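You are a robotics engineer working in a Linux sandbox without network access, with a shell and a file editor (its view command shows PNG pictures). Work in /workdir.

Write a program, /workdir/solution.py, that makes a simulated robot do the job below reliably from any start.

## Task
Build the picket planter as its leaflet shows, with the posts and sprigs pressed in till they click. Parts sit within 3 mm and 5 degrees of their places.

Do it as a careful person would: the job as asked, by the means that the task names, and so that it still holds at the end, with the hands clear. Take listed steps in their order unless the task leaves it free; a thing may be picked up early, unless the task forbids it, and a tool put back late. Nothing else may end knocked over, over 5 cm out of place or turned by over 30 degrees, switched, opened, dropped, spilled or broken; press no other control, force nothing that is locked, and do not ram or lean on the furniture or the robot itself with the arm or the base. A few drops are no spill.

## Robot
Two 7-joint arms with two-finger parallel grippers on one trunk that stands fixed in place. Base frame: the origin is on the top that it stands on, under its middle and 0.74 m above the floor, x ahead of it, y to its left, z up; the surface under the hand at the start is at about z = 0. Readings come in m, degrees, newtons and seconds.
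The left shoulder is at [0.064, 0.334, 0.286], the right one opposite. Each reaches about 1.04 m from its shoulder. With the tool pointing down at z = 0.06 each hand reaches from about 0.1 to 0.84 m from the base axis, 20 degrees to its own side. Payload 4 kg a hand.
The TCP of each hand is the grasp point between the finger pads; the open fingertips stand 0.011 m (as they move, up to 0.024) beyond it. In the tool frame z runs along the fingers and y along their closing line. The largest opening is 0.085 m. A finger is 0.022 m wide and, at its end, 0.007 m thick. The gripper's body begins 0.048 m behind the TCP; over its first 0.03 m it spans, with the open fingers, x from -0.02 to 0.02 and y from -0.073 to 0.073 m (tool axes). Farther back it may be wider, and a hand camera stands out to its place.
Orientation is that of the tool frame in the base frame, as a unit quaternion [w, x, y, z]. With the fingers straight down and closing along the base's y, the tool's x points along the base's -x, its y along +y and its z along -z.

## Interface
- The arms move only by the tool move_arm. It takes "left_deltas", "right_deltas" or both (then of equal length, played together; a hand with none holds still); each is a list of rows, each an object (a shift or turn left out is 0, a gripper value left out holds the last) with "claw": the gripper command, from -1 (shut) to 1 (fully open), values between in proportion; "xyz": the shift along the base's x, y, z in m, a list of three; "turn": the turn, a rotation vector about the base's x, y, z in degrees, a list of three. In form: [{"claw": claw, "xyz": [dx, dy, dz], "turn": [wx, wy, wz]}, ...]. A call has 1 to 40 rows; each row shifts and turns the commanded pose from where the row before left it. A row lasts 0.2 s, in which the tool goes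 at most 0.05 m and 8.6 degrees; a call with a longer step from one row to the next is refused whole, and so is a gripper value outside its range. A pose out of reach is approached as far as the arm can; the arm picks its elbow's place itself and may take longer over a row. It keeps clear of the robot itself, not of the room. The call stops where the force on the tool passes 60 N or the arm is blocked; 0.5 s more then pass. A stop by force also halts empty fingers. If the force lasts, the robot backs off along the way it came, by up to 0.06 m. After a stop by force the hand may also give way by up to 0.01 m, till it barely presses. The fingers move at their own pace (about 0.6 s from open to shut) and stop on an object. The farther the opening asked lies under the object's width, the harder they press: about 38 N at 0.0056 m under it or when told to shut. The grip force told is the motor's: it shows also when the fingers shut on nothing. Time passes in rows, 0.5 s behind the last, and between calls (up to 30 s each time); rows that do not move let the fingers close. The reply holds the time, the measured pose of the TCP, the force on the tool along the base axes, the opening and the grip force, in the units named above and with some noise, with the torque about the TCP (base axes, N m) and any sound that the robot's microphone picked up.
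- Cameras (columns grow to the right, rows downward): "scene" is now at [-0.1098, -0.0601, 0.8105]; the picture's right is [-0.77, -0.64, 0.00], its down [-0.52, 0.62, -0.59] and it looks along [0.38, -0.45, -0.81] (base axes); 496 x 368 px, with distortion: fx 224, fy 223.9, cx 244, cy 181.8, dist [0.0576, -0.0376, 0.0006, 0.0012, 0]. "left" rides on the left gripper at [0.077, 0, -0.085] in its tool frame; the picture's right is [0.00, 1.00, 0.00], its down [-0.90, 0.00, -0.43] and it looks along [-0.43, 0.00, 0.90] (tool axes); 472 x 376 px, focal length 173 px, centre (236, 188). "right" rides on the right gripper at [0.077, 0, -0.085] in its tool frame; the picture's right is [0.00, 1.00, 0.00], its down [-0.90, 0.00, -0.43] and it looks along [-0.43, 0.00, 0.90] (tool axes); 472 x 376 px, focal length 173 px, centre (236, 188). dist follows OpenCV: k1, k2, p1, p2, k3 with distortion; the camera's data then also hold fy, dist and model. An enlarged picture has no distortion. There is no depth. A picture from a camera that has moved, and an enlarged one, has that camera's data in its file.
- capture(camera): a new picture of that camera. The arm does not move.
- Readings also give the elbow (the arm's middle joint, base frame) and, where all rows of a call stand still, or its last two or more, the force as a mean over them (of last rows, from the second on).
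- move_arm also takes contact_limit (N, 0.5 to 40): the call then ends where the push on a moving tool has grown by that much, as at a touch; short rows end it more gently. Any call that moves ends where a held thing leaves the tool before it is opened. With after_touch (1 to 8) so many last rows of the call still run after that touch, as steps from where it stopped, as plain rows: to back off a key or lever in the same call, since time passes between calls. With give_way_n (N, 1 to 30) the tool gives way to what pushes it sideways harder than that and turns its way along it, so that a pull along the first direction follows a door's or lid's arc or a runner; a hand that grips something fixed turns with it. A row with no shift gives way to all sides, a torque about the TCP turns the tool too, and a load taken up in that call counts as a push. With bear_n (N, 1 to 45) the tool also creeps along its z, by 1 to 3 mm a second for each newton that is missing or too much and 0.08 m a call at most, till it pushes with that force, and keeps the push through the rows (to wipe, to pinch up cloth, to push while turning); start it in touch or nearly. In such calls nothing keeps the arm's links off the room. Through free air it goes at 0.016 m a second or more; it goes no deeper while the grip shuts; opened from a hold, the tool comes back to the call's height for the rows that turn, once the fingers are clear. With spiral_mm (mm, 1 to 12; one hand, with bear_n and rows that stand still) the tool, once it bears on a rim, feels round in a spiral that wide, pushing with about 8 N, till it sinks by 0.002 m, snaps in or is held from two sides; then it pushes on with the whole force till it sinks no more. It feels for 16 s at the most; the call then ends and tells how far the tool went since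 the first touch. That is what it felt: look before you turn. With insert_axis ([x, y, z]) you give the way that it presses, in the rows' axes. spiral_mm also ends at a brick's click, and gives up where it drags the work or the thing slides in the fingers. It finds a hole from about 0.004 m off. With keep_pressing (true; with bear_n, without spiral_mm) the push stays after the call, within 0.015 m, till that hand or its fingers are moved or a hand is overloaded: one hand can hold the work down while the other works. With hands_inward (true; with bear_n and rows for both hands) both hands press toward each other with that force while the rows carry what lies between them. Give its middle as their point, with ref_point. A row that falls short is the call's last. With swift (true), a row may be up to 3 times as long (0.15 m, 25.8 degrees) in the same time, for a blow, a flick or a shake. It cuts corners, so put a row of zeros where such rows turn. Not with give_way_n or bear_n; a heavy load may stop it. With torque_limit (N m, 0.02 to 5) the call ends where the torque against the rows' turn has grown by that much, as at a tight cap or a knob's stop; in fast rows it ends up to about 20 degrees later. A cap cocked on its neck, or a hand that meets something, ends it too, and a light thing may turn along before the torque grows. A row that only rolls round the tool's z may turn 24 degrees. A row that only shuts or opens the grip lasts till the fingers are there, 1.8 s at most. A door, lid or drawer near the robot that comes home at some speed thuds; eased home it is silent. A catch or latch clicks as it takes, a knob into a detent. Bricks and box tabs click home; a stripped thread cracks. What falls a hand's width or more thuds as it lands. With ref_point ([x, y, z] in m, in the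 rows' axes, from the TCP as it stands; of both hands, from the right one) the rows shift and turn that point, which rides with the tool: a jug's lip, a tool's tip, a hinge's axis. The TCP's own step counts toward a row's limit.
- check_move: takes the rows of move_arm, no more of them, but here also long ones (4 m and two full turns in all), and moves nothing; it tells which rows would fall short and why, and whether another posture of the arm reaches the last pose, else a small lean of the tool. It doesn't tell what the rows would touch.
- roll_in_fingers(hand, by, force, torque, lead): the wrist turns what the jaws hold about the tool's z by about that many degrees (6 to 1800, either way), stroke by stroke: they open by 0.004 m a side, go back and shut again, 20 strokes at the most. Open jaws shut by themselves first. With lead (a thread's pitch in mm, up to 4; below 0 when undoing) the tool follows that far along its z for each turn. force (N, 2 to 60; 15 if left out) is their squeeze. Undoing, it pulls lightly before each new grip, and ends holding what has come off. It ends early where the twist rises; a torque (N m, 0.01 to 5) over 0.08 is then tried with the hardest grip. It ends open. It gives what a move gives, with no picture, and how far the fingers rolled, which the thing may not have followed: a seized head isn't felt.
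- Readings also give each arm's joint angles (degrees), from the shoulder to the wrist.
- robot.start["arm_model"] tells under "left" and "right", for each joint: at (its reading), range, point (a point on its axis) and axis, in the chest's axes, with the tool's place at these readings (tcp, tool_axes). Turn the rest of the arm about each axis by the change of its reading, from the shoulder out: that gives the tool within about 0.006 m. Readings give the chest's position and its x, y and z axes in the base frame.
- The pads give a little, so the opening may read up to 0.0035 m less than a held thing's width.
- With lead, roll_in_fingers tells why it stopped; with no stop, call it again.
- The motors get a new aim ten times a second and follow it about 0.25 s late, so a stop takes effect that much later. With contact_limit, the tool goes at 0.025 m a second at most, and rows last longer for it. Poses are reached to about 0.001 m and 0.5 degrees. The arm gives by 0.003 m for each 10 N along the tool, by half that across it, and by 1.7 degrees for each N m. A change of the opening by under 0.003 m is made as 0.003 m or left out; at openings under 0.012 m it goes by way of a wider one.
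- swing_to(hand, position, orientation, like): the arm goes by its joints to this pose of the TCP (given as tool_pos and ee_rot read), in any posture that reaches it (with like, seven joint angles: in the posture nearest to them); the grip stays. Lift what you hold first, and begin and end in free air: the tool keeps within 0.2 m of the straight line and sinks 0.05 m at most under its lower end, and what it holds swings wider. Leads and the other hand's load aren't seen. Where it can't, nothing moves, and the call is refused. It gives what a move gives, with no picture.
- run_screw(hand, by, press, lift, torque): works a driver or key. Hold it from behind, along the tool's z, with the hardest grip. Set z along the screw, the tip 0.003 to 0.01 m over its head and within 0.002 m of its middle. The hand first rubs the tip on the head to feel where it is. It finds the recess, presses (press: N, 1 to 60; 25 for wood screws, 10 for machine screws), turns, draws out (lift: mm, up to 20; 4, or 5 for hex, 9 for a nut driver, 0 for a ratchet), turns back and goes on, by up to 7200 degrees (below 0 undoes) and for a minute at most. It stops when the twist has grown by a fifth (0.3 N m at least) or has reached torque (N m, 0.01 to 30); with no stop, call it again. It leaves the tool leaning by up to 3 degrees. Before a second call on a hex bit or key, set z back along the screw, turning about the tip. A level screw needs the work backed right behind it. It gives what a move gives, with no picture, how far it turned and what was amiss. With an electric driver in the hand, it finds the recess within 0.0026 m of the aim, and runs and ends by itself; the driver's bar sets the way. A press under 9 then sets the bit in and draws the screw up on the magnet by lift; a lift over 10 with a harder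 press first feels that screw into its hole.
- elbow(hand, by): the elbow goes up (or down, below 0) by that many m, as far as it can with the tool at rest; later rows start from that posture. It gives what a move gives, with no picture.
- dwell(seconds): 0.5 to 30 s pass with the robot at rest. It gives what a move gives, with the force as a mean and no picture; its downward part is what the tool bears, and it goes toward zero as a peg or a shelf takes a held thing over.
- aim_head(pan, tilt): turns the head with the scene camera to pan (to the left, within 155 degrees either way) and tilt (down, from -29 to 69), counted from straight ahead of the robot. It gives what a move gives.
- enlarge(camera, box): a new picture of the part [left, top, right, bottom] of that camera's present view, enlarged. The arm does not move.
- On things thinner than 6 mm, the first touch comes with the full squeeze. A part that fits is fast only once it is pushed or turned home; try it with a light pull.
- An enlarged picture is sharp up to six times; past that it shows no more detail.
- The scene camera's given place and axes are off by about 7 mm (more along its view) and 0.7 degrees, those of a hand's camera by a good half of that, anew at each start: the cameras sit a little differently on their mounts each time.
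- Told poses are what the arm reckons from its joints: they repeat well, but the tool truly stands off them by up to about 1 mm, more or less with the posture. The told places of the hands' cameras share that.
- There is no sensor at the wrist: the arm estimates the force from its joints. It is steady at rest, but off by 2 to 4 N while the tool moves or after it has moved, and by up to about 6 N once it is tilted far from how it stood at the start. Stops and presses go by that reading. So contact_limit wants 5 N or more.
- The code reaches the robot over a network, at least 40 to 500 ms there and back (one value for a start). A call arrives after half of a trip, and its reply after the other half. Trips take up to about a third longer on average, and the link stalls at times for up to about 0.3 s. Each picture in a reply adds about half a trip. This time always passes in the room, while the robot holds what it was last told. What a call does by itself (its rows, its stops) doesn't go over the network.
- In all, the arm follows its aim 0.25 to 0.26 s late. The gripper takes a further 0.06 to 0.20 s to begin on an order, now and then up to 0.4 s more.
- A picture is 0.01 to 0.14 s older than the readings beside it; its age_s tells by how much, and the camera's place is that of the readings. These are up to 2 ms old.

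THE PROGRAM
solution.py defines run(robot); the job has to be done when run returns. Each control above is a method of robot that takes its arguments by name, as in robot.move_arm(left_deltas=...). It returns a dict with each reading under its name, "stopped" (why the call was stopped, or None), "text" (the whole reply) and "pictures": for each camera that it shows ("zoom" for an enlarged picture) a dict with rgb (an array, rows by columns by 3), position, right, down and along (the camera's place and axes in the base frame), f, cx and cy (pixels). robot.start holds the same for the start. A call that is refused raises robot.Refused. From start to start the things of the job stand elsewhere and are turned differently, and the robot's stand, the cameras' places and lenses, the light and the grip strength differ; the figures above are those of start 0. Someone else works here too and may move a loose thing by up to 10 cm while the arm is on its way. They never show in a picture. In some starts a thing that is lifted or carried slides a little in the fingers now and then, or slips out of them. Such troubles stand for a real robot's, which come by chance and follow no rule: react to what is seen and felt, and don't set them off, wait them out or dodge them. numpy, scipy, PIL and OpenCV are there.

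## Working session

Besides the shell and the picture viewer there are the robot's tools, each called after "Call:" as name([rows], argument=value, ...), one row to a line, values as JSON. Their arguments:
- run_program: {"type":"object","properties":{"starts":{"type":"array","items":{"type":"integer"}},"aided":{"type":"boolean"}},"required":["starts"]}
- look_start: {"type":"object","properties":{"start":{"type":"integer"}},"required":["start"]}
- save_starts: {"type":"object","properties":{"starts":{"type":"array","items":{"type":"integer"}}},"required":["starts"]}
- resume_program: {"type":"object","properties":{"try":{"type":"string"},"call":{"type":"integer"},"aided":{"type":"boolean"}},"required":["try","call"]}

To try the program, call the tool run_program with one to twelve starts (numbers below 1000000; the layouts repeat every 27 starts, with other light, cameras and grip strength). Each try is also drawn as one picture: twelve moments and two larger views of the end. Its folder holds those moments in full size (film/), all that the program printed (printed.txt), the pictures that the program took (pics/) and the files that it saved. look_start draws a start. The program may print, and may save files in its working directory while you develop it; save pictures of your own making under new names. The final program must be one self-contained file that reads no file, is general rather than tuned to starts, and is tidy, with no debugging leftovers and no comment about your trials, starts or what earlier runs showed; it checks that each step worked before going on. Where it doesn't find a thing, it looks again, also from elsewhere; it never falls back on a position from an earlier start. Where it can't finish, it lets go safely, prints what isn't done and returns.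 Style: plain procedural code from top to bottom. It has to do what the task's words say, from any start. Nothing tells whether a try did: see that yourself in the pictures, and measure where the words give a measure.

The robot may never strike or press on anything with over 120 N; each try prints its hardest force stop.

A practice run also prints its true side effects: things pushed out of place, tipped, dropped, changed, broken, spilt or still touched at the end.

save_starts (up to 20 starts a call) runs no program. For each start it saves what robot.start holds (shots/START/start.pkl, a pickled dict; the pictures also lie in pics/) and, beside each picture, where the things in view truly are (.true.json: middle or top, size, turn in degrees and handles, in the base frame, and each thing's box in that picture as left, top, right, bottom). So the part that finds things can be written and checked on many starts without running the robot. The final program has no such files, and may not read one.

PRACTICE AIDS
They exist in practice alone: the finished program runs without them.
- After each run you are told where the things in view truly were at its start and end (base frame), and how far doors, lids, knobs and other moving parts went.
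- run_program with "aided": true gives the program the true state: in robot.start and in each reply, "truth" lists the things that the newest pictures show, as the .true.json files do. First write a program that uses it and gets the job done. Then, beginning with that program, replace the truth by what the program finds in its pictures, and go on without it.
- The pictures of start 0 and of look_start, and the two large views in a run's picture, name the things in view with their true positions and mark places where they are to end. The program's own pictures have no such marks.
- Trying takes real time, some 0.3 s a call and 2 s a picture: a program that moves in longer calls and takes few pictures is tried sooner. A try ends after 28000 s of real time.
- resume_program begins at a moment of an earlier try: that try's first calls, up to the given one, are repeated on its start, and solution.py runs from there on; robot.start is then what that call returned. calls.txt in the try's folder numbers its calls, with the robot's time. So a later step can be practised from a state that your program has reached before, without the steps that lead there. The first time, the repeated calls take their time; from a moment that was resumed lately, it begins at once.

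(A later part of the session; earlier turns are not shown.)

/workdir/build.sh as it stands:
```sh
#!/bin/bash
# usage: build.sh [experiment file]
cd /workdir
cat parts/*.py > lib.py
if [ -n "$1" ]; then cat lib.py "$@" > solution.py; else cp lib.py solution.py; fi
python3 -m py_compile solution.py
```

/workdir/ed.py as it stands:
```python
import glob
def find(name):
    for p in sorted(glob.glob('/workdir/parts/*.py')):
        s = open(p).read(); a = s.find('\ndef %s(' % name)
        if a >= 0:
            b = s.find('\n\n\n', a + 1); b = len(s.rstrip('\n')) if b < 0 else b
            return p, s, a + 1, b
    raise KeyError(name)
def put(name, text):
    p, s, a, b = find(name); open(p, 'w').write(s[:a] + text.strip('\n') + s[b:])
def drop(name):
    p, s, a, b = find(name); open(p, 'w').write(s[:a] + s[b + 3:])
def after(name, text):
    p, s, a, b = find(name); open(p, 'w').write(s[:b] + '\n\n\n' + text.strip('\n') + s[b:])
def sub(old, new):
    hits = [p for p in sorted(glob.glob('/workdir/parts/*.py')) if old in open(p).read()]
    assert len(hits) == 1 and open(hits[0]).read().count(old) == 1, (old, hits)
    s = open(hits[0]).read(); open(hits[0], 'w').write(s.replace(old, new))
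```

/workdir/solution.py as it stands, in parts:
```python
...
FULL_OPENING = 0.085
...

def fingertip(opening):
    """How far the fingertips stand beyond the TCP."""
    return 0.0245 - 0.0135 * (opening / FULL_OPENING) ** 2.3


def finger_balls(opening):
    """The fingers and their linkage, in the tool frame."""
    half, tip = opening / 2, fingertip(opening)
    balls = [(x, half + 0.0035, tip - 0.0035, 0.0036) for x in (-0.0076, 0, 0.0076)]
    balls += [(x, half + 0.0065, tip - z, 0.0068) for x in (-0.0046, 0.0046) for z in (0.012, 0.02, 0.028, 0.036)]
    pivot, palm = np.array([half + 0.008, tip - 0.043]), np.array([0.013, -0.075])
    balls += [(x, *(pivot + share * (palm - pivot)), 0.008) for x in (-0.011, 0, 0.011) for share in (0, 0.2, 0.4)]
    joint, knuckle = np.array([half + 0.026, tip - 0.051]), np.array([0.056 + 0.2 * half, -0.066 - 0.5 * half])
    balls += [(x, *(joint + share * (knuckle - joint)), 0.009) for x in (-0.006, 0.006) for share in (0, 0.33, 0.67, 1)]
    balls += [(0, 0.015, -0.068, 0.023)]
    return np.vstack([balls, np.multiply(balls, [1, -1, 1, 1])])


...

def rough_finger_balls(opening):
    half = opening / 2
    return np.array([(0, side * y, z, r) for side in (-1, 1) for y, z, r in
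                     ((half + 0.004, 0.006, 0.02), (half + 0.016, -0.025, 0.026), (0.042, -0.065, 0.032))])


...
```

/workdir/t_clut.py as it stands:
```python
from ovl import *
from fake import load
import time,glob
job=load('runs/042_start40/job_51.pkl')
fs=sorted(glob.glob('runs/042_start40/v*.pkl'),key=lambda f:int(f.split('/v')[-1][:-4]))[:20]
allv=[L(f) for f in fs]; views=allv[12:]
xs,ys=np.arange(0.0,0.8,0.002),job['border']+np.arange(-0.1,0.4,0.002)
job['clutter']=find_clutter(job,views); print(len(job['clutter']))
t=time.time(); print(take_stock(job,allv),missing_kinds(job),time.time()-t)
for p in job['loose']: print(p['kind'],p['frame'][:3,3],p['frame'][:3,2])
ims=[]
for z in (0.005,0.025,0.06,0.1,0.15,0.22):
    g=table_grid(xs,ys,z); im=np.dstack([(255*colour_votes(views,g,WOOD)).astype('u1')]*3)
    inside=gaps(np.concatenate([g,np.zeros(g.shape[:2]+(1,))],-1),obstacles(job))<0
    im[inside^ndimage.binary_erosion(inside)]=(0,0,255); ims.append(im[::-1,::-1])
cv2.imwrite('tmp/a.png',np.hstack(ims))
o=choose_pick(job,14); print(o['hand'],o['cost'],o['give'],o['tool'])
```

Call:
resume_program(try="034_start40", call=635, aided=true)

```text
start 40: the program ran to its end; ended at 1959 s after 99 calls; force stops 0; side effects: none; picture: runs/043_start40/film.png
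truly, at the start (base frame, m): planter base middle [0.172, -0.068, 0.026], turned -89.0 degrees; fence panel middle [0.3, 0.129, 0.053], turned -88.0 degrees; fence panel middle [0.35, 0.13, 0.053], turned -88.0 degrees; fence panel middle [0.4, 0.131, 0.053], turned -88.0 degrees; fence panel middle [0.45, 0.133, 0.053], turned -88.0 degrees; corner post middle [0.244, 0.19, 0.058], turned -88.0 degrees; corner post middle [0.245, 0.148, 0.058], turned -88.0 degrees; corner post middle [0.246, 0.106, 0.058], turned -88.0 degrees; corner post middle [0.247, 0.064, 0.058], turned -88.0 degrees; tall mandarin sprig middle [0.332, -0.07, 0.024], turned 119.0 degrees; blossom sprig middle [0.107, -0.181, 0.017], turned 107.0 degrees; blossom sprig middle [0.23, -0.413, 0.018], turned -91.0 degrees; short mandarin sprig middle [0.364, -0.362, 0.025], turned 109.0 degrees; short mandarin sprig middle [0.372, -0.161, 0.027], turned 118.0 degrees; short mandarin sprig middle [0.502, -0.107, 0.025], turned 117.0 degrees; short mandarin sprig middle [0.47, -0.372, 0.025], turned 119.0 degrees
truly, at the end (base frame, m): planter base middle [0.173, -0.068, 0.026], turned -88.0 degrees; fence panel middle [0.171, 0.004, 0.068], turned 2.0 degrees; fence panel middle [0.245, -0.066, 0.068], turned -88.0 degrees; fence panel middle [0.175, -0.14, 0.068], turned -178.0 degrees; fence panel middle [0.101, -0.07, 0.068], turned -88.0 degrees; corner post middle [0.103, -0.142, 0.057], turned -179.0 degrees; corner post middle [0.099, 0.002, 0.057], turned 1.0 degrees; corner post middle [0.243, 0.006, 0.057], turned -179.0 degrees; corner post middle [0.246, -0.138, 0.057], turned 91.0 degrees; tall mandarin sprig middle [0.173, -0.068, 0.129], turned 6.0 degrees; blossom sprig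 middle [0.171, -0.014, 0.113], turned -17.0 degrees; blossom sprig middle [0.174, -0.122, 0.113], turned 40.0 degrees; short mandarin sprig middle [0.127, -0.096, 0.11], turned -171.0 degrees; short mandarin sprig middle [0.219, -0.04, 0.11], turned 57.0 degrees; short mandarin sprig middle [0.125, -0.042, 0.11], turned 111.0 degrees; short mandarin sprig middle [0.22, -0.094, 0.11], turned 103.0 degrees
holder [ 315.5 -259.5    0. ] [-0.1  0.   0. ] edge -0.433 missing ['short']
STOCK #33 t=1713 real=213 base [173.4 -67.5   0. ] [91.5  0.   0. ] rack [352.  130.9   0. ] [1.5 0.  0. ] holder [ 315.5 -259.5    0. ] [-0.1  0.   0. ] edge -0.433 missing ['short']
STOCK #51 t=1774 real=326 base [173.4 -67.5   0. ] [91.5  0.   0. ] rack [352.1 130.8   0. ] [1.5 0.  0. ] holder [ 315.5 -259.5    0. ] [-0.1  0.   0. ] edge -0.433 missing []
      short [499.4 197.   20.6] [85.5 87.9  2.9]
PICK #51 t=1774 real=335 short Ll-120/26 cost 1.8 give 0.000 [499.4 197.   20.6] [85.5 87.9  2.9]
  refit #53 short [499.6 196.8  20.5] [85.8 88.1  2.8] 0.51 err [1.1 1.6 0.1] tilt 89/88
  refit #57 short [499.  196.6  20.5] [85.6 88.2  3.3] 0.55 err [ 1.6  1.3 -0. ] tilt 89/88
  one view 0.61
PASS #62 t=1832 real=403 Rt-12/45
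  grip #71 [-0.5  1.3 -1.2] [0.  0.2 0.3] True share 0.63 op 0.0043 err [ 0.6 -0.6  1.5] tilt 36/36
SET #76 t=1861 real=457 14 Rt-12/45
  grip #81 [-0.2 -1.9  0.3] [-0.   0.4 -0.6] True share 0.55 op 0.0227 err [-0.7  0.6  1.5] tilt 1/1
  aim [172.8 -67.7   0. ] [91.4  0.   0. ] to go [ -15.4  -10.2 -100. ] [-0.7  0.  -0. ]
  grip #85 [-2.4  1.7 -0.2] [0.  0.2 0.4] True share 0.46 op 0.0305 err [2.2 0.2 0.6] tilt 0/0
  aim [175.3 -67.7   0. ] [91.5  0.   0. ] to go [  0.4   0.1 -29.1] [0.2 0.2 0. ]
   creep [-0.1  0.9  0.7] [-0.19 -0.22 -0.  ]
   creep [-0.3 -0.5 -0.5] [ 0.13  0.34 -0.06]
   #88 move_arm t=1937 stopped=stopped in row 18 (right hand): touch 
   #91 move_arm t=1940 stopped=- snap
TIMES robot {'swing_to': 276, 'move_arm': 157, 'enlarge': 17} own {'rate_postures': 9, 'find_way': 2, 'outlooks': 5, 'make_view': 2, 'close_up': 19, 'climb': 4, 'find_edges': 1, 'fit_shape': 162, 'take_stock': 129, 'fit_part': 6, 'recover': 293, 'place_options': 4, 'choose_pick': 9, 'refit': 2, 'fit_share': 0, 'pick_up': 66, 'next_step': 321, 'plan_pass': 0, 'fit_held': 1, 'pass_over': 53, 'sight_part': 51, 'creep': 39, 'set_in': 190}
TRUE base err [2.3 0.3 0. ] tilt 0/0 ['err [ 3.1  0.2 -0. ] tilt 0/0', 'err [ 2.4  0.2 -0. ] tilt 0/0', 'err [ 2.5  0.5 -0. ] tilt 0/0', 'err [ 2.2  0.5 -0. ] tilt 0/0', 'err [ 2.3  0.5 -0.5] tilt 0/0', 'err [ 2.2  0.4 -0.5] tilt 0/0', 'err [ 2.3  0.2 -0.5] tilt 0/0', 'err [ 2.4  0.3 -0.5] tilt 0/0', 'err [2.3 0.3 0.5] tilt 0/0', 'err [2.9 0.3 0.5] tilt 0/0', 'err [2.7 0.4 0.5] tilt 0/0', 'err [2.8 0.1 0.5] tilt 0/0', 'err [2.2 0.1 0.5] tilt 0/0', 'err [2.7 0.6 0.5] tilt 0/0', 'err [2.3 0.5 0.5] tilt 0/0']
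END built 15 calls 99 t 1959
```

```bash
cd /workdir && ./build.sh && wc -l solution.py && awk 'length>120{print FILENAME": "FNR}' solution.py; python3 -m pyflakes solution.py 2>&1 | head; python3 - <<'EOF'
import ast,re
src=open('/workdir/solution.py').read(); tree=ast.parse(src)
names=[n.name for n in ast.walk(tree) if isinstance(n,(ast.FunctionDef,ast.ClassDef))]
for n in tree.body:
    if isinstance(n,ast.Assign):
        names+=[x.id for t in n.targets for x in ast.walk(t) if isinstance(x,ast.Name)]
    if isinstance(n,(ast.Import,ast.ImportFrom)): names+=[a.asname or a.name for a in n.names]
used=[x.id for x in ast.walk(tree) if isinstance(x,ast.Name) and isinstance(x.ctx,ast.Load)]
print('unused:',[n for n in names if n not in used])
top=[n.name for n in tree.body if isinstance(n,ast.FunctionDef)]
print('dups',[n for n in set(top) if top.count(n)>1])
for f in ast.walk(tree):
    if isinstance(f,ast.FunctionDef):
        u={x.id for x in ast.walk(f) if isinstance(x,ast.Name) and isinstance(x.ctx,ast.Load)}
        s={x.id for x in ast.walk(f) if isinstance(x,ast.Name) and isinstance(x.ctx,ast.Store)}|{a.arg for a in f.args.args}
        if s-u-{'_'}: print(f.name,s-u-{'_'})
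        sh=(s&set(top))
        if sh: print('shadow',f.name,sh)
print([l.strip() for l in src.splitlines() if re.search(r'truth|open\(|pickle|print\(|trial|run \d|start \d|TODO|debug',l)])
EOF
```

```text
2596 solution.py
python3.13: No module named pyflakes
unused: ['run']
dups []
shadow fingertip {'opening'}
shadow finger_balls {'opening'}
shadow rough_finger_balls {'opening'}
shadow in_picture {'columns'}
shadow lookup {'columns'}
shadow colour_votes {'columns'}
shadow edge_scores {'columns'}
shadow table_edge {'columns'}
['"""The frame with the best score near the given one, by ever finer random trials, and that score."""', 'print(f"Trouble: {trouble}.")', 'print("Not done, still to be set in: " + ", ".join(left) if left else "The planter is built.")']
```

```bash
cd /workdir && cat parts/10_kin.py parts/44_fit.py parts/46_shapes.py
```

```text
# ---------------------------------------------------------------- arm kinematics

def read_arm(model, chest):
    """The arm's model, brought to the posture with all joints at zero. The upper arm is not to lean far back."""
    arm = {"points": np.array(model["point"]) + chest, "axes": unit(model["axis"]),
           "tool": pose(np.array(model["tcp"]) + chest,
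                        Rotation.from_matrix(np.array(model["tool_axes"]).T).as_matrix()),
           "low": np.array(model["range"])[:, 0], "high": np.array(model["range"])[:, 1]}
    tool, points, axes = forward(arm, -np.array([model["at"]]))
    arm.update(tool=tool[0], points=points[0], axes=axes[0])
    arm["low"][1] = -55
    return arm


def forward(arm, joints):
    """Tool poses, joint points and joint axes for rows of joint angles."""
    angles = np.radians(joints)
    count = len(angles)
    rot, shift = np.tile(np.eye(3), (count, 1, 1)), np.zeros((count, 3))
    points, axes = np.empty((count, 7, 3)), np.empty((count, 7, 3))
    sine, versine = np.sin(angles), 1 - np.cos(angles)
    for j, (point, (x, y, z)) in enumerate(zip(arm["points"], arm["axes"])):
        points[:, j], axes[:, j] = rot @ point + shift, rot @ arm["axes"][j]
        cross = np.array([[0, -z, y], [z, 0, -x], [-y, x, 0]])
        rot = rot @ (np.eye(3) + sine[:, j, None, None] * cross + versine[:, j, None, None] * (cross @ cross))
        shift = points[:, j] - rot @ point
    tool = np.tile(np.eye(4), (count, 1, 1))
    tool[:, :3, :3], tool[:, :3, 3] = rot @ arm["tool"][:3, :3], rot @ arm["tool"][:3, 3] + shift
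    return tool, points, axes


def settle(arm, joints, targets, rounds=4):
    """The nearest joint angles that give the target poses, and which rows got there."""
    joints = np.array(joints, float)
    for k in range(rounds + 1):
        tool, points, axes = forward(arm, joints)
        twist = 0.5 * np.cross(tool[:, :3, :3], targets[..., :3, :3], axisa=-2, axisb=-2).sum(-2)
        error = np.hstack([targets[..., :3, 3] - tool[:, :3, 3], 0.3 * twist])
        if k == rounds:
            return joints, np.linalg.norm(error, axis=1) < 4e-4
        slopes = np.concatenate([np.cross(axes, tool[:, None, :3, 3] - points), 0.3 * axes], axis=2)
        weights = np.linalg.solve(slopes.transpose(0, 2, 1) @ slopes + 1e-5 * np.eye(6), error[..., None])
        joints += np.clip(np.degrees(slopes @ weights)[..., 0], -15, 15)


def spin_matrices(axis, angles):
    return Rotation.from_rotvec(np.outer(angles, axis)).as_matrix()


def postures(arm, target, swivels=24):
    """Joint angles that reach a pose: the elbow all round its circle, with both shoulder and wrist flips."""
    points = arm["points"]
    shoulder = np.array([points[0, 0], points[0, 1], points[1, 2]])
    upper, fore = points[3, 2] - points[1, 2], points[5, 2] - points[3, 2]
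    span = target[:3, 3] - (arm["tool"][2, 3] - points[5, 2]) * target[:3, 2] - shoulder
    length = np.linalg.norm(span)
    if not upper - fore + 0.1 < length < upper + fore - 0.001:
        return np.empty((0, 7))
    along = (upper ** 2 - fore ** 2 + length ** 2) / (2 * length)
    frame = axes_along(span, Z)
    around = np.arange(swivels) * 2 * np.pi / swivels
    ring = np.sqrt(upper ** 2 - along ** 2) * np.column_stack([np.cos(around), np.sin(around)])
    elbow = np.column_stack([ring, np.full(swivels, along)]) @ frame.T
    q1, q2 = np.arctan2(elbow[:, 1], elbow[:, 0]), np.arccos(np.clip(elbow[:, 2] / upper, -1, 1))
    rot = spin_matrices(Z, q1) @ spin_matrices(Y, q2)
    forearm = np.einsum("nji,nj->ni", rot, span - elbow)
    q3, q4 = np.arctan2(forearm[:, 1], forearm[:, 0]), np.arccos(np.clip(forearm[:, 2] / fore, -1, 1))
    rot = rot @ spin_matrices(Z, q3) @ spin_matrices(Y, q4)
    wrist = rot.transpose(0, 2, 1) @ target[:3, :3] @ arm["tool"][:3, :3].T
    q5, q6 = np.arctan2(wrist[:, 1, 2], wrist[:, 0, 2]), np.arccos(np.clip(wrist[:, 2, 2], -1, 1))
    q7 = np.arctan2(wrist[:, 2, 1], -wrist[:, 2, 0])
    joints = np.degrees(np.column_stack([q1, q2, q3, q4, q5, q6, q7]))
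    joints = np.vstack([joints, joints * [1, 1, 1, 1, 1, -1, 1] + [0, 0, 0, 0, 180, 0, 180]])
    joints = np.vstack([joints, joints * [1, -1, 1, 1, 1, 1, 1] + [180, 0, 180, 0, 0, 0, 0]])
    joints = (joints * np.sign(arm["axes"].sum(1)) + 180) % 360 - 180
    joints = joints[joint_room(arm, joints) > 0]
    joints, reached = settle(arm, joints, target)
    return joints[reached & (joint_room(arm, joints) > 0)]


def joint_room(arm, joints):
    """Degrees left to the nearest joint limit."""
    return np.minimum(joints - arm["low"], arm["high"] - joints).min(-1)


def elbow_heights(arm, joints):
    return forward(arm, joints)[1][:, 3, 2]


# ---------------------------------------------------------------- fitting shapes to pictures
# A shape has convex "pieces" (plane equations), sharp "edges" (points with their directions) and "turned" profiles.

DIRECTIONS = 8
GOOD_FIT = 0.33


def planes_of(corners):
    equations = ConvexHull(corners).equations
    return equations[np.unique(equations.round(6), axis=0, return_index=True)[1]]


def corners_of(low, high):
    return np.array(list(itertools.product(*zip(low, high))))


def line_points(start, end, spacing=0.001):
    count = max(1, int(np.linalg.norm(np.subtract(end, start)) / spacing))
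    shares = (np.arange(count)[:, None] + 0.5) / count
    return np.hstack([start + shares * np.subtract(end, start), np.tile(unit(np.subtract(end, start)), (count, 1))])


def circle_points(centre, radius, count=24):
    angles = np.arange(count) * 2 * np.pi / count
    out = np.column_stack([np.cos(angles), np.sin(angles), 0 * angles])
    return np.hstack([centre + radius * out, np.cross(Z, out)])


def depth_in(points, pieces):
    """How deep the points lie in the nearest piece; below zero outside all of them."""
    return np.max([-(points @ planes[:, :3].T + planes[:, 3]).max(-1) for planes in pieces], 0)


def faceted_shape(corner_sets, marks=()):
    """A shape made of convex pieces, with the creases of their union and any further marks as its edges."""
    pieces, edges = [planes_of(corners) for corners in corner_sets], []
    for corners, planes in zip(corner_sets, pieces):
        on_plane = np.abs(corners @ planes[:, :3].T + planes[:, 3]) < 1e-6
        for a, b in itertools.combinations(range(len(corners)), 2):
            if (on_plane[a] & on_plane[b]).sum() >= 2:
                edges.append(line_points(corners[a], corners[b]))
    edges = np.vstack(edges)
    across = unit(np.cross(edges[:, 3:], [0.31, 0.53, 0.79]))
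    angles = np.arange(16)[:, None, None] * np.pi / 8
    around = edges[:, :3] + 2e-4 * (np.cos(angles) * across + np.sin(angles) * np.cross(edges[:, 3:], across))
    filled = (depth_in(around, pieces) > -1e-7).sum(0)
    return {"pieces": pieces, "edges": np.vstack([edges[(filled != 8) & (filled < 16)], *marks]), "turned": []}


def limb_points(profile, eye):
    """Where a turned surface (rows of radius and height) ends against its background, as seen from the eye."""
    angles = np.arange(72)[:, None] * np.pi / 36
    slope = unit(np.gradient(profile, axis=0))
    flat = np.ones_like(angles)
    points = np.stack([profile[:, 0] * np.cos(angles), profile[:, 0] * np.sin(angles), profile[:, 1] * flat], -1)
    normals = np.stack([slope[:, 1] * np.cos(angles), slope[:, 1] * np.sin(angles), -slope[:, 0] * flat], -1)
    skin = np.concatenate([points, normals, ((points - eye) * normals).sum(-1, keepdims=True)], -1)
    limbs = []
    for a, b in ((skin, np.roll(skin, 1, 0)), (skin[:, 1:], skin[:, :-1])):
        crossing = a[..., 6] * b[..., 6] < 0
        a, b = a[crossing], b[crossing]
        limbs.append(a + (b - a) * (a[:, 6] / (a[:, 6] - b[:, 6]))[:, None])
    limbs = np.vstack(limbs)
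    return np.hstack([limbs[:, :3], unit(np.cross(limbs[:, 3:6], limbs[:, :3] - eye))])


def hidden_by(points, eye, pieces):
    """Whether any of the convex pieces lies between the points and the eye."""
    hidden = np.zeros(len(points), bool)
    for planes in pieces:
        height, rate = points @ planes[:, :3].T + planes[:, 3] + 1e-4, (eye - points) @ planes[:, :3].T
        crossing = -height / np.where(np.abs(rate) < 1e-12, 1e-12, rate)
        enter, leave = np.where(rate < 0, crossing, 0).max(1), np.where(rate >= 0, crossing, 1).min(1)
        hidden |= np.maximum(enter, 0) < np.minimum(leave, 1)
    return hidden


def placed_pieces(frame, pieces):
    return [planes @ inverse(frame) for planes in pieces]


def visible_edges(shape, frame, view, hiders=(), spacing=4):
    """The shape's edge points (in its own frame) that the view shows, thinned out evenly."""
    eye = carry(inverse(frame), view["frame"][:3, 3])
    edges = np.vstack([shape["edges"]] + [limb_points(profile, eye) for profile in shape["turned"]])
    edges = edges[np.abs((unit(edges[:, :3] - eye) * edges[:, 3:]).sum(1)) < 0.985]
    edges = edges[lookup(view, carry(frame, edges[:, :3]))[2]]
    edges = edges[~hidden_by(edges[:, :3], eye, shape["pieces"])]
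    edges = edges[~hidden_by(carry(frame, edges[:, :3]), view["frame"][:3, 3], list(hiders) + view.get("hiders", []))]
    pixels, normals = edge_pixels(view, frame, edges)
    cells = np.column_stack([pixels // spacing, direction_bins(normals) // 2])
    return edges[np.unique(cells, axis=0, return_index=True)[1]]


def edge_pixels(view, frames, edges):
    """Pixel places and normals of edge points, for one frame or a stack of them."""
    seen = inverse(view["frame"]) @ frames
    rot = np.swapaxes(seen[..., :3, :3], -1, -2)
    points, ways = edges[:, :3] @ rot + seen[..., None, :3, 3], edges[:, 3:] @ rot
    flat = points[..., :2] / np.maximum(points[..., 2:], 1e-3)
    along = unit(ways[..., :2] - flat * ways[..., 2:])
    return view["f"] * flat + [view["cx"], view["cy"]], along[..., ::-1] * [1, -1]


def direction_bins(normals):
    return np.round(np.arctan2(normals[..., 1], normals[..., 0]) * DIRECTIONS / np.pi).astype(int) % DIRECTIONS


def find_edges(view):
    """Adds to a view its colour slopes and, for each direction, the distance to the nearest edge that runs so."""
    if "slopes" in view:
        return
    image = cv2.GaussianBlur(np.sqrt(view["rgb"].astype(np.float32) + 8) * 20, (0, 0), 1.0)
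    gx, gy = cv2.Sobel(image, -1, 1, 0, scale=1 / 8), cv2.Sobel(image, -1, 0, 1, scale=1 / 8)
    tensor = cv2.GaussianBlur(np.dstack([(gx * gx).mean(2), (gx * gy).mean(2), (gy * gy).mean(2)]), (0, 0), 0.6)
    xx, xy, yy = np.moveaxis(tensor, -1, 0)
    strength, angle = np.sqrt(np.hypot(xx - yy, 2 * xy)), 0.5 * np.arctan2(2 * xy, xx - yy)
    pixels = np.dstack(np.meshgrid(np.arange(image.shape[1]), np.arange(image.shape[0])))
    normals = np.dstack([np.cos(angle), np.sin(angle)])
    view["faint"] = max(1.6, 3.0 * float(np.median(strength)))
    beside = np.maximum(sample(strength, pixels + normals), sample(strength, pixels - normals))
    crest = strength > np.maximum(beside, view["faint"])
    edges = [crest & (np.abs(np.sin(angle - k * np.pi / DIRECTIONS)) < 0.3) for k in range(DIRECTIONS)]
    view["edge_distance"] = np.stack([cv2.distanceTransform(np.uint8(~mask), cv2.DIST_L2, 3) for mask in edges])
    view["slopes"] = gx, gy


def edge_scores(view, frames, edges, slack):
    """For each frame, how many of the edge points lie within about `slack` (m) of a like edge in the picture."""
    pixels, normals = edge_pixels(view, frames, edges)
    inside = in_picture(view, pixels, 0)
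    columns, rows = np.moveaxis(np.where(inside[..., None], pixels + 0.5, 0).astype(int), -1, 0)
    distance = view["edge_distance"][direction_bins(normals), rows, columns]
    depth = np.linalg.norm(carry(frames[0], edges[:, :3].mean(0)) - view["frame"][:3, 3])
    return np.where(inside, np.exp(-0.5 * (distance / max(0.9, slack * view["f"] / depth)) ** 2), 0.2).sum(-1)


def match_edges(view, frame, edges, reach):
    """Looks across each edge for its like in the picture: gives the pixels, the normals and which were found."""
    pixels, normals = edge_pixels(view, frame, edges)
    steps = np.arange(-np.ceil(reach) - 1, np.ceil(reach) + 2)
    spots = pixels[:, None, None] + steps[:, None, None] * normals[:, None, None] \
        + np.array([-1.5, 0, 1.5])[:, None] * (normals[:, ::-1] * [1, -1])[:, None, None]
    gx, gy = (sample(slope, spots).mean(2) for slope in view["slopes"])
    across = np.sqrt(((gx * normals[:, :1, None] + gy * normals[:, 1:, None]) ** 2).mean(-1))
    total = np.sqrt((gx ** 2 + gy ** 2).mean(-1))
    before, here, after = across[:, :-2], across[:, 1:-1], across[:, 2:]
    crest = (here > before) & (here >= after) & (here > 0.8 * view["faint"]) & (here > 0.88 * total[:, 1:-1])
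    offsets = steps[1:-1] + 0.5 * (before - after) / np.minimum(before + after - 2 * here, -1e-6)
    worth = crest * np.sqrt(np.minimum(here, 12)) * np.exp(-(np.where(crest, offsets, 0) / reach) ** 2)
    best = np.arange(len(edges)), worth.argmax(1)
    found = worth[best] > 0
    return pixels + np.where(found, offsets[best], 0)[:, None] * normals, normals, found


def polish(shape, frame, views, spread, basis, step, hiders):
    """Pulls the shape's edges onto the pictures' edges; gives the step from the frame and the share that fits."""
    for reach in (4, 3, 2, 1.5, 1.5):
        frames = varied(basis, frame, step + np.vstack([np.zeros(6), 1e-5 * np.eye(6)]))
        if reach in (4, 2):
            edge_sets = [visible_edges(shape, frames[0], view, hiders) for view in views]
        rows, misses, total = [np.empty((0, 6))], [np.empty(0)], sum(len(edges) for edges in edge_sets)
        for view, edges in zip(views, edge_sets):
            if len(edges):
                targets, normals, found = match_edges(view, frames[0], edges, reach)
                miss = ((edge_pixels(view, frames, edges)[0] - targets) * normals).sum(-1)[:, found]
                rows.append((miss[1:] - miss[0]).T / 1e-5)
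                misses.append(miss[0])
        rows, misses = np.vstack(rows) * spread, np.concatenate(misses)
        change = np.zeros(6)
        for _ in range(4):
            weighted = rows.T * (0.15 / (1 + ((misses + rows @ change) / (0.3 * reach)) ** 2))
            change = -np.linalg.solve(weighted @ rows + 3 * np.eye(6), weighted @ misses + 3 * step / spread)
        step = step + change * spread
    return step, (np.abs(misses + rows @ change) < 1.0).sum() / max(total, 30)


def fit_shape(shape, frame, views, spread, basis=None, hiders=(), tries=1500):
    """The pose near `frame` at which the shape best fits the views, and the share of its edges that fit there.

    `spread` bounds the search: three shifts (mm) and three turns (degrees) in the basis, by default the frame."""
    basis = frame if basis is None else basis
    spread = in_steps(spread)
    rng = np.random.default_rng(1)
    for view in views:
        find_edges(view)
    seen = [(view, visible_edges(shape, frame, view, hiders, 7)) for view in views]
    seen = [(view, edges[rng.permutation(len(edges))[:160]]) for view, edges in seen if len(edges)]
    if not seen:
        return frame, 0.0
    points = carry(inverse(basis) @ frame, np.vstack([edges[:, :3] for _, edges in seen]))
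    scale = spread * [1, 1, 1, *(np.linalg.norm(np.cross(axis, points), axis=1).mean() for axis in (X, Y, Z))]
    slack = max(scale.max() / 6, 0.0006)
    steps = np.vstack([np.zeros(6), rng.uniform(-1, 1, (tries, 6)) * spread])
    for shrink, kept in ((1, 40), (0.6, 20), (0.35, 10), (0.2, 4)):
        frames = varied(basis, frame, steps)
        order = np.argsort(-sum(edge_scores(view, frames, edges, slack * shrink) for view, edges in seen))
        best = []
        for k in order[:30 * kept]:
            if len(best) < kept and all(np.abs((steps[k] - other) / spread * scale).max() > max(slack * shrink, 0.001)
                                        for other in best):
                best.append(steps[k])
        jitter = np.minimum(slack * shrink / scale, 0.4) * spread
        steps = np.vstack([best, np.repeat(best, 700 // len(best), 0)
                           + rng.normal(size=(700 // len(best) * len(best), 6)) * jitter])
        steps = np.clip(steps, -1.2 * spread, 1.2 * spread)
    step, share = max((polish(shape, frame, views, spread, basis, step, hiders) for step in best),
                      key=lambda fit: fit[1])
    return varied(basis, frame, step[None])[0], share


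# ---------------------------------------------------------------- the kit
# Each part's frame has its origin at the foot and z along its length; the base's x runs through two ring holes.

PLATE_TOP, FOAM_TOP, CORNER, RING = 0.0185, 0.052, 0.072, 0.054
HOLES = [np.zeros(3)] + [RING * turn(Z, a) @ X for a in range(0, 360, 60)]
POST_PEG, SPRIG_PEG = 0.014, 0.021
SPRIG_LEAVES = {"tall": 0.107, "blossom": 0.079, "short": 0.069}
HEAD = 0.076
SPRIG_GIVE = 0.0014


def square(half, z, x=0.0, y=0.0):
    return np.array([(x + a * half, y + b * half, z) for a, b in ((-1, -1), (1, -1), (1, 1), (-1, 1))])


def outline(corners):
    return np.vstack([line_points(a, b) for a, b in zip(corners, np.roll(corners, 1, 0))])


def base_shape():
    marks = [circle_points(hole + FOAM_TOP * Z, 0.00465) for hole in HOLES]
    marks += [outline(square(0.005, PLATE_TOP, x, y)) for x, y, _ in square(CORNER, 0)]
    foam = np.vstack([square(0.0619, 0.0202), square(0.0619, FOAM_TOP - 0.0007), square(0.0612, FOAM_TOP)])
    return faceted_shape([corners_of((-0.084, -0.084, 0.0012), (0.084, 0.084, PLATE_TOP)), foam], marks)


def post_shape():
    rib = np.vstack([corners_of((0.0031, 0.0031, POST_PEG), (0.009, 0.009, 0.0932)),
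                     square(0.00177, 0.0972, 0.00723, 0.00723)])
    core = np.vstack([square(0.00455, POST_PEG), square(0.00455, 0.0971), [[0, 0, 0.1042]]])
    peg = np.vstack([square(0.0035, 0), square(0.005, 0.0015), square(0.005, POST_PEG)])
    return faceted_shape([core, peg] + [rib @ turn(Z, a) for a in range(0, 360, 90)])


def panel_shape():
    pieces = [corners_of((-length, -thickness, low), (length, thickness, high))
              for low, high in ((0.003, 0.0204), (0.051, 0.0685))
              for length, thickness in ((0.062, 0.004), (0.0665, 0.0023))]
    for x in (-0.04, 0, 0.04):
        pieces.append(np.vstack([corners_of((x - 0.0125, -0.0023, 0), (x + 0.0125, 0.0023, 0.0865)),
                                 [[x, -0.0023, 0.098], [x, 0.0023, 0.098]]]))
    return faceted_shape(pieces)


def drum(rows, sides=10):
    return np.vstack([circle_points(z * Z, radius, sides)[:, :3] for radius, z in rows])


def profile_through(corners):
    return [line_points((*a, 0), (*b, 0), 0.0006)[:, :2] for a, b in zip(corners, corners[1:]) if a[1] != b[1]]


def dome(radius, height, middle, lowest):
    angles = np.radians(np.arange(lowest, 90, 3))
    return np.column_stack([radius * np.cos(angles), middle + height * np.sin(angles)])


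def bell_rim(height):
    angles = np.radians(np.arange(0, 360, 3))
    radii = 0.01456 + 0.00275 * np.cos(5 * angles)
    points = np.column_stack([radii * np.cos(angles), radii * np.sin(angles), np.full(len(angles), height)])
    return np.hstack([points, unit(np.roll(points, -1, 0) - np.roll(points, 1, 0))])


def sprig_shape(kind):
    leaves, head = SPRIG_LEAVES[kind], SPRIG_LEAVES[kind] + HEAD
    stem = [(0.0011, 0), (0.0026, 0.003), (0.0026, SPRIG_PEG), (0.0068, SPRIG_PEG), (0.0068, 0.0255), (0.0032, 0.0305),
            (0.0028, leaves)]
    edges = [circle_points(z * Z, radius, 36) for radius, z in (stem[0], stem[3])]
    solid = [stem[:3], stem[3:6], stem[5:], [(0.003, leaves), (0.017, leaves + 0.022), (0.021, leaves + 0.055)]]
    if kind == "blossom":
        cup = [(0.0046, head - 0.0125), (0.0082, head - 0.009), (0.0104, head - 0.004)]
        crown = [np.vstack(profile_through(cup)), dome(0.0089, 0.0061, head + 0.0031, -9)]
        edges.append(bell_rim(head + 0.0102))
        solid += [cup + [(0.0105, head + 0.002)], [(0.013, head + 0.001), (0.013, head + 0.002)]]
    else:
        crown = [dome(0.0158, 0.014, head, -78)]
        solid.append(crown[0][::4])
    return {"pieces": [planes_of(drum(np.multiply(rows, [0.92, 1]))) for rows in solid], "edges": np.vstack(edges),
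            "turned": profile_through(stem) + crown}


def along_z(heights, radius=0.0):
    """Points on the z axis at these heights, or four around it at each."""
    return np.array([turn(Z, a) @ [radius, 0, z] for z in heights for a in range(0, 360 if radius else 1, 90)])


def sprig_model(kind):
    leaves, head = SPRIG_LEAVES[kind], SPRIG_LEAVES[kind] + HEAD
    samples = [samples_of(STEM, 1.2, along_z(np.linspace(0.004, leaves - 0.005, 12))),
               samples_of(STEM, 0.3, along_z([0.024], 0.0035)), samples_of(NO_STEM, 0.15, along_z([-0.007, -0.012])),
               samples_of(LEAF, 0.6, along_z(leaves + np.array([0.01, 0.02, 0.03]))),
               samples_of(LEAF, 0.6, along_z(leaves + np.array([0.028, 0.043]), 0.011)),
               samples_of(WHITE if kind == "blossom" else FRUIT, 1.2,
                          np.vstack([along_z([head + 0.002], 0.009), along_z([head + 0.008])]))]
    balls = [ball_row(0.004 * Z, leaves * Z, 0.0045, 11), ball_row(0.024 * Z, 0.024 * Z, 0.007, 1)] \
        + [ball_row((leaves + z) * Z, (leaves + z) * Z, r, 1)
           for z, r in ((0.014, 0.012), (0.031, 0.02), (0.047, 0.024), (HEAD, 0.016))]
    balls = np.vstack(balls)
    solids = [rod(0.002 * Z, leaves * Z, 0.003)] + [box(pose(b[:3]), (0, 0, 0), b[3]) for b in balls[-5:]]
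    return {"shape": sprig_shape(kind), "samples": np.vstack(samples), "balls": balls, "solids": solids,
            "turns": range(0, 360, 15), "middle": (leaves + 0.035) * Z,
            "top": head + (0.01 if kind == "blossom" else 0.014)}


def post_model():
    beside = [(x, 0, z) for x in (-0.018, 0.018) for z in (0.02, 0.05, 0.08)]
    beside += [(0, 0, -0.008), (0, 0, 0.11), (-0.011, 0, 0.004), (0.011, 0, 0.004)]
    return {"shape": post_shape(), "samples": samples_of(WHITE, 1, along_z(np.linspace(0.03, 0.095, 5), 0.004)),
            "balls": np.vstack([ball_row(0.024 * Z, 0.092 * Z, 0.0115, 7), ball_row(0.005 * Z, 0.01 * Z, 0.005, 2)]),
            "solids": [slab((-0.009, -0.009, POST_PEG), (0.009, 0.009, 0.1)), rod(0.005 * Z, 0.1 * Z, 0.004)],
            "turns": range(0, 360, 90), "middle": 0.055 * Z, "top": 0.1042,
            "lying": np.vstack([samples_of(WHITE, 1, along_z(np.linspace(0.006, 0.094, 12))),
                                samples_of(NO_WHITE, 0.7, beside)])}


def panel_model():
    spots = [(x, 0, z) for x in (-0.04, 0, 0.04) for z in (0.035, 0.06, 0.08, 0.092)]
    spots += [(x, 0, 0.06) for x in (-0.06, -0.02, 0.02, 0.06)]
    beside = [(x, 0, z) for x in (-0.061, -0.02, 0.02, 0.061) for z in (0.036, 0.078, 0.092)]
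    beside += [(x, 0, -0.007) for x in (-0.04, 0, 0.04)]
    balls = [ball_row((-0.06, 0, z), (0.06, 0, z), 0.007, 7) for z in (0.007, 0.033, 0.061)]
    balls += [ball_row((-0.042, 0, 0.088), (0.042, 0, 0.088), 0.009, 5)]
    return {"shape": panel_shape(), "samples": samples_of(WHITE, 1, spots), "balls": np.vstack(balls),
            "solids": [slab((-0.0665, -0.004, 0), (0.0665, 0.004, 0.0685)),
                       slab((-0.0525, -0.0023, 0), (0.0525, 0.0023, 0.095))],
            "turns": (0, 180), "middle": 0.05 * Z, "top": 0.098,
            "lying": np.vstack([samples_of(WHITE, 1, spots + [(x, 0, 0.012) for x in np.linspace(-0.06, 0.06, 7)]),
                                samples_of(NO_WHITE, 0.7, beside)])}


def base_model():
    foam = np.vstack([square(half, FOAM_TOP) @ turn(Z, a) for half, a in ((0.018, 0), (0.056, 0), (0.022, 45))])
    rim = np.vstack([outline(square(0.079, PLATE_TOP))[::26, :3]])
    return {"shape": base_shape(), "samples": np.vstack([samples_of(FOAM, 1, foam), samples_of(WHITE, 1, rim)]),
            "solids": [slab((-0.084, -0.084, 0), (0.084, 0.084, PLATE_TOP)),
                       slab((-0.062, -0.062, 0), (0.062, 0.062, FOAM_TOP))]}


def rack_model():
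    blocks = [((-0.125, -0.082, 0), (0.125, 0.082, 0.004)), ((-0.125, -0.082, 0), (-0.085, 0.082, 0.02))]
    rails = [((x - 0.014, -0.06, 0), (x + 0.014, 0.06, 0.018)) for x in (-0.05, 0, 0.05, 0.1)]
    board = [(x, y, 0.004) for x in (-0.078, -0.025, 0.025, 0.075, 0.12) for y in (-0.076, 0.076)]
    return {"shape": faceted_shape([corners_of(*block) for block in blocks]),
            "samples": samples_of(WOOD, 3, board + [(x, 0, 0.004) for x in (-0.025, 0.025, 0.075)]),
            "solids": [slab(*block) for block in blocks + rails]}


def holder_model():
    holes = np.array([(0.035 * k, 0.035 - 0.07 * (k % 2), 0.028) for k in range(-3, 4)])
    low, high = (-0.125, -0.06, 0), (0.125, 0.06, 0.028)
    return {"shape": faceted_shape([corners_of(low, high)], [circle_points(hole, 0.0042) for hole in holes]),
            "solids": [slab(low, high)],
            "samples": np.vstack([samples_of(HOLLOW, 1, holes), samples_of(WOOD, 0.4, holes * [1, -1, 1])])}


def leaflet_model():
    face = [(z * 0.36, y, z) for z in (0.004, 0.012) for y in np.linspace(-0.2, 0.2, 9)]
    sides = [(z * 0.36, y, z) for z in (0.01, 0.03, 0.05) for y in (-0.205, 0.205)]
    table = [(x, y, 0) for x in (-0.004, -0.015) for y in np.linspace(-0.2, 0.2, 9)]
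    table += [(0.01, y, 0) for y in (-0.23, -0.216, 0.216, 0.23)]
    return {"samples": np.vstack([samples_of(WHITE, 1, face + sides), samples_of(WOOD, 1, table)]),
            "solids": [box(turned(Y, 19) @ pose((0.05, 0, 0.155)), (0.052, 0.215, 0.16)),
                       slab((0.1, -0.215, 0), (0.3, 0.215, 0.29))]}


SLOTS = [("post", pose((-0.105, y, 0.006))) for y in (-0.063, -0.021, 0.021, 0.063)] \
    + [("panel", pose((x, 0, 0.004), turn(Z, 90))) for x in (-0.05, 0, 0.05, 0.1)]
PLACES = [("post", pose(corner)) for corner in square(CORNER, PLATE_TOP - POST_PEG)] \
    + [("panel", turned(Z, a) @ pose((0, CORNER, PLATE_TOP))) for a in range(0, 360, 90)] \
    + [(kind, pose(HOLES[k] + (FOAM_TOP - SPRIG_PEG) * Z))
       for kind, holes in (("tall", [0]), ("blossom", [1, 4]), ("short", [2, 3, 5, 6])) for k in holes]
MODELS = {"base": base_model(), "rack": rack_model(), "holder": holder_model(), "leaflet": leaflet_model(),
          "post": post_model(), "panel": panel_model(), **{kind: sprig_model(kind) for kind in SPRIG_LEAVES}}
```

```bash
cd /workdir && sed -i 's/\bcolumns(job)/both_columns(job)/g; s/by ever finer random trials/by ever finer random steps/' parts/*.py && python3 - <<'EOF'
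from ed import *
sub('''def fingertip(opening):''','''def fingertip(width):''')
sub('''0.0135 * (opening / FULL_OPENING)''','''0.0135 * (width / FULL_OPENING)''')
sub('''def finger_balls(opening):''','''def finger_balls(width):''')
sub('''half, tip = opening / 2, fingertip(opening)''','''half, tip = width / 2, fingertip(width)''')
sub('''def rough_finger_balls(opening):
    half = opening / 2''','''def rough_finger_balls(width):
    half = width / 2''')
EOF
./build.sh && awk 'length>120{print FILENAME": "FNR": "$0}' solution.py; grep -n "both_columns" solution.py; ls -d runs/*_start* | sed 's/.*_start//' | sort -n -u | tr '\n' ' '; python3 t_clut.py | head -4; rm -rf parts_044; cp -r parts parts_044; md5sum solution.py
```

```text
441:def both_columns(job):
1873:    room = gaps(place_balls(stations, hand_balls(width)), solids + both_columns(job), 0.01).min((1, 2))
1874:    berth = gaps(place_balls(raised, hand_balls(width)), both_columns(job), 0.03).min((1, 2))
1948:    others = solids[1:] + [keep_out(job)] + both_columns(job)
0 1 2 3 4 6 7 9 13 19 21 23 26 27 28 29 30 31 32 33 34 35 36 37 38 39 40 41 42 43 44 45 47 49 51 52 72 116
True [] 47.95621371269226
short [0.562 0.181 0.026] [ 0.461  0.887 -0.01 ]
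left 1.8332482077538326 0 [[-0.39  -0.861  0.326  0.578]
e5da7ba0df7b69bdadfde7bfc556fc8b  solution.py
```

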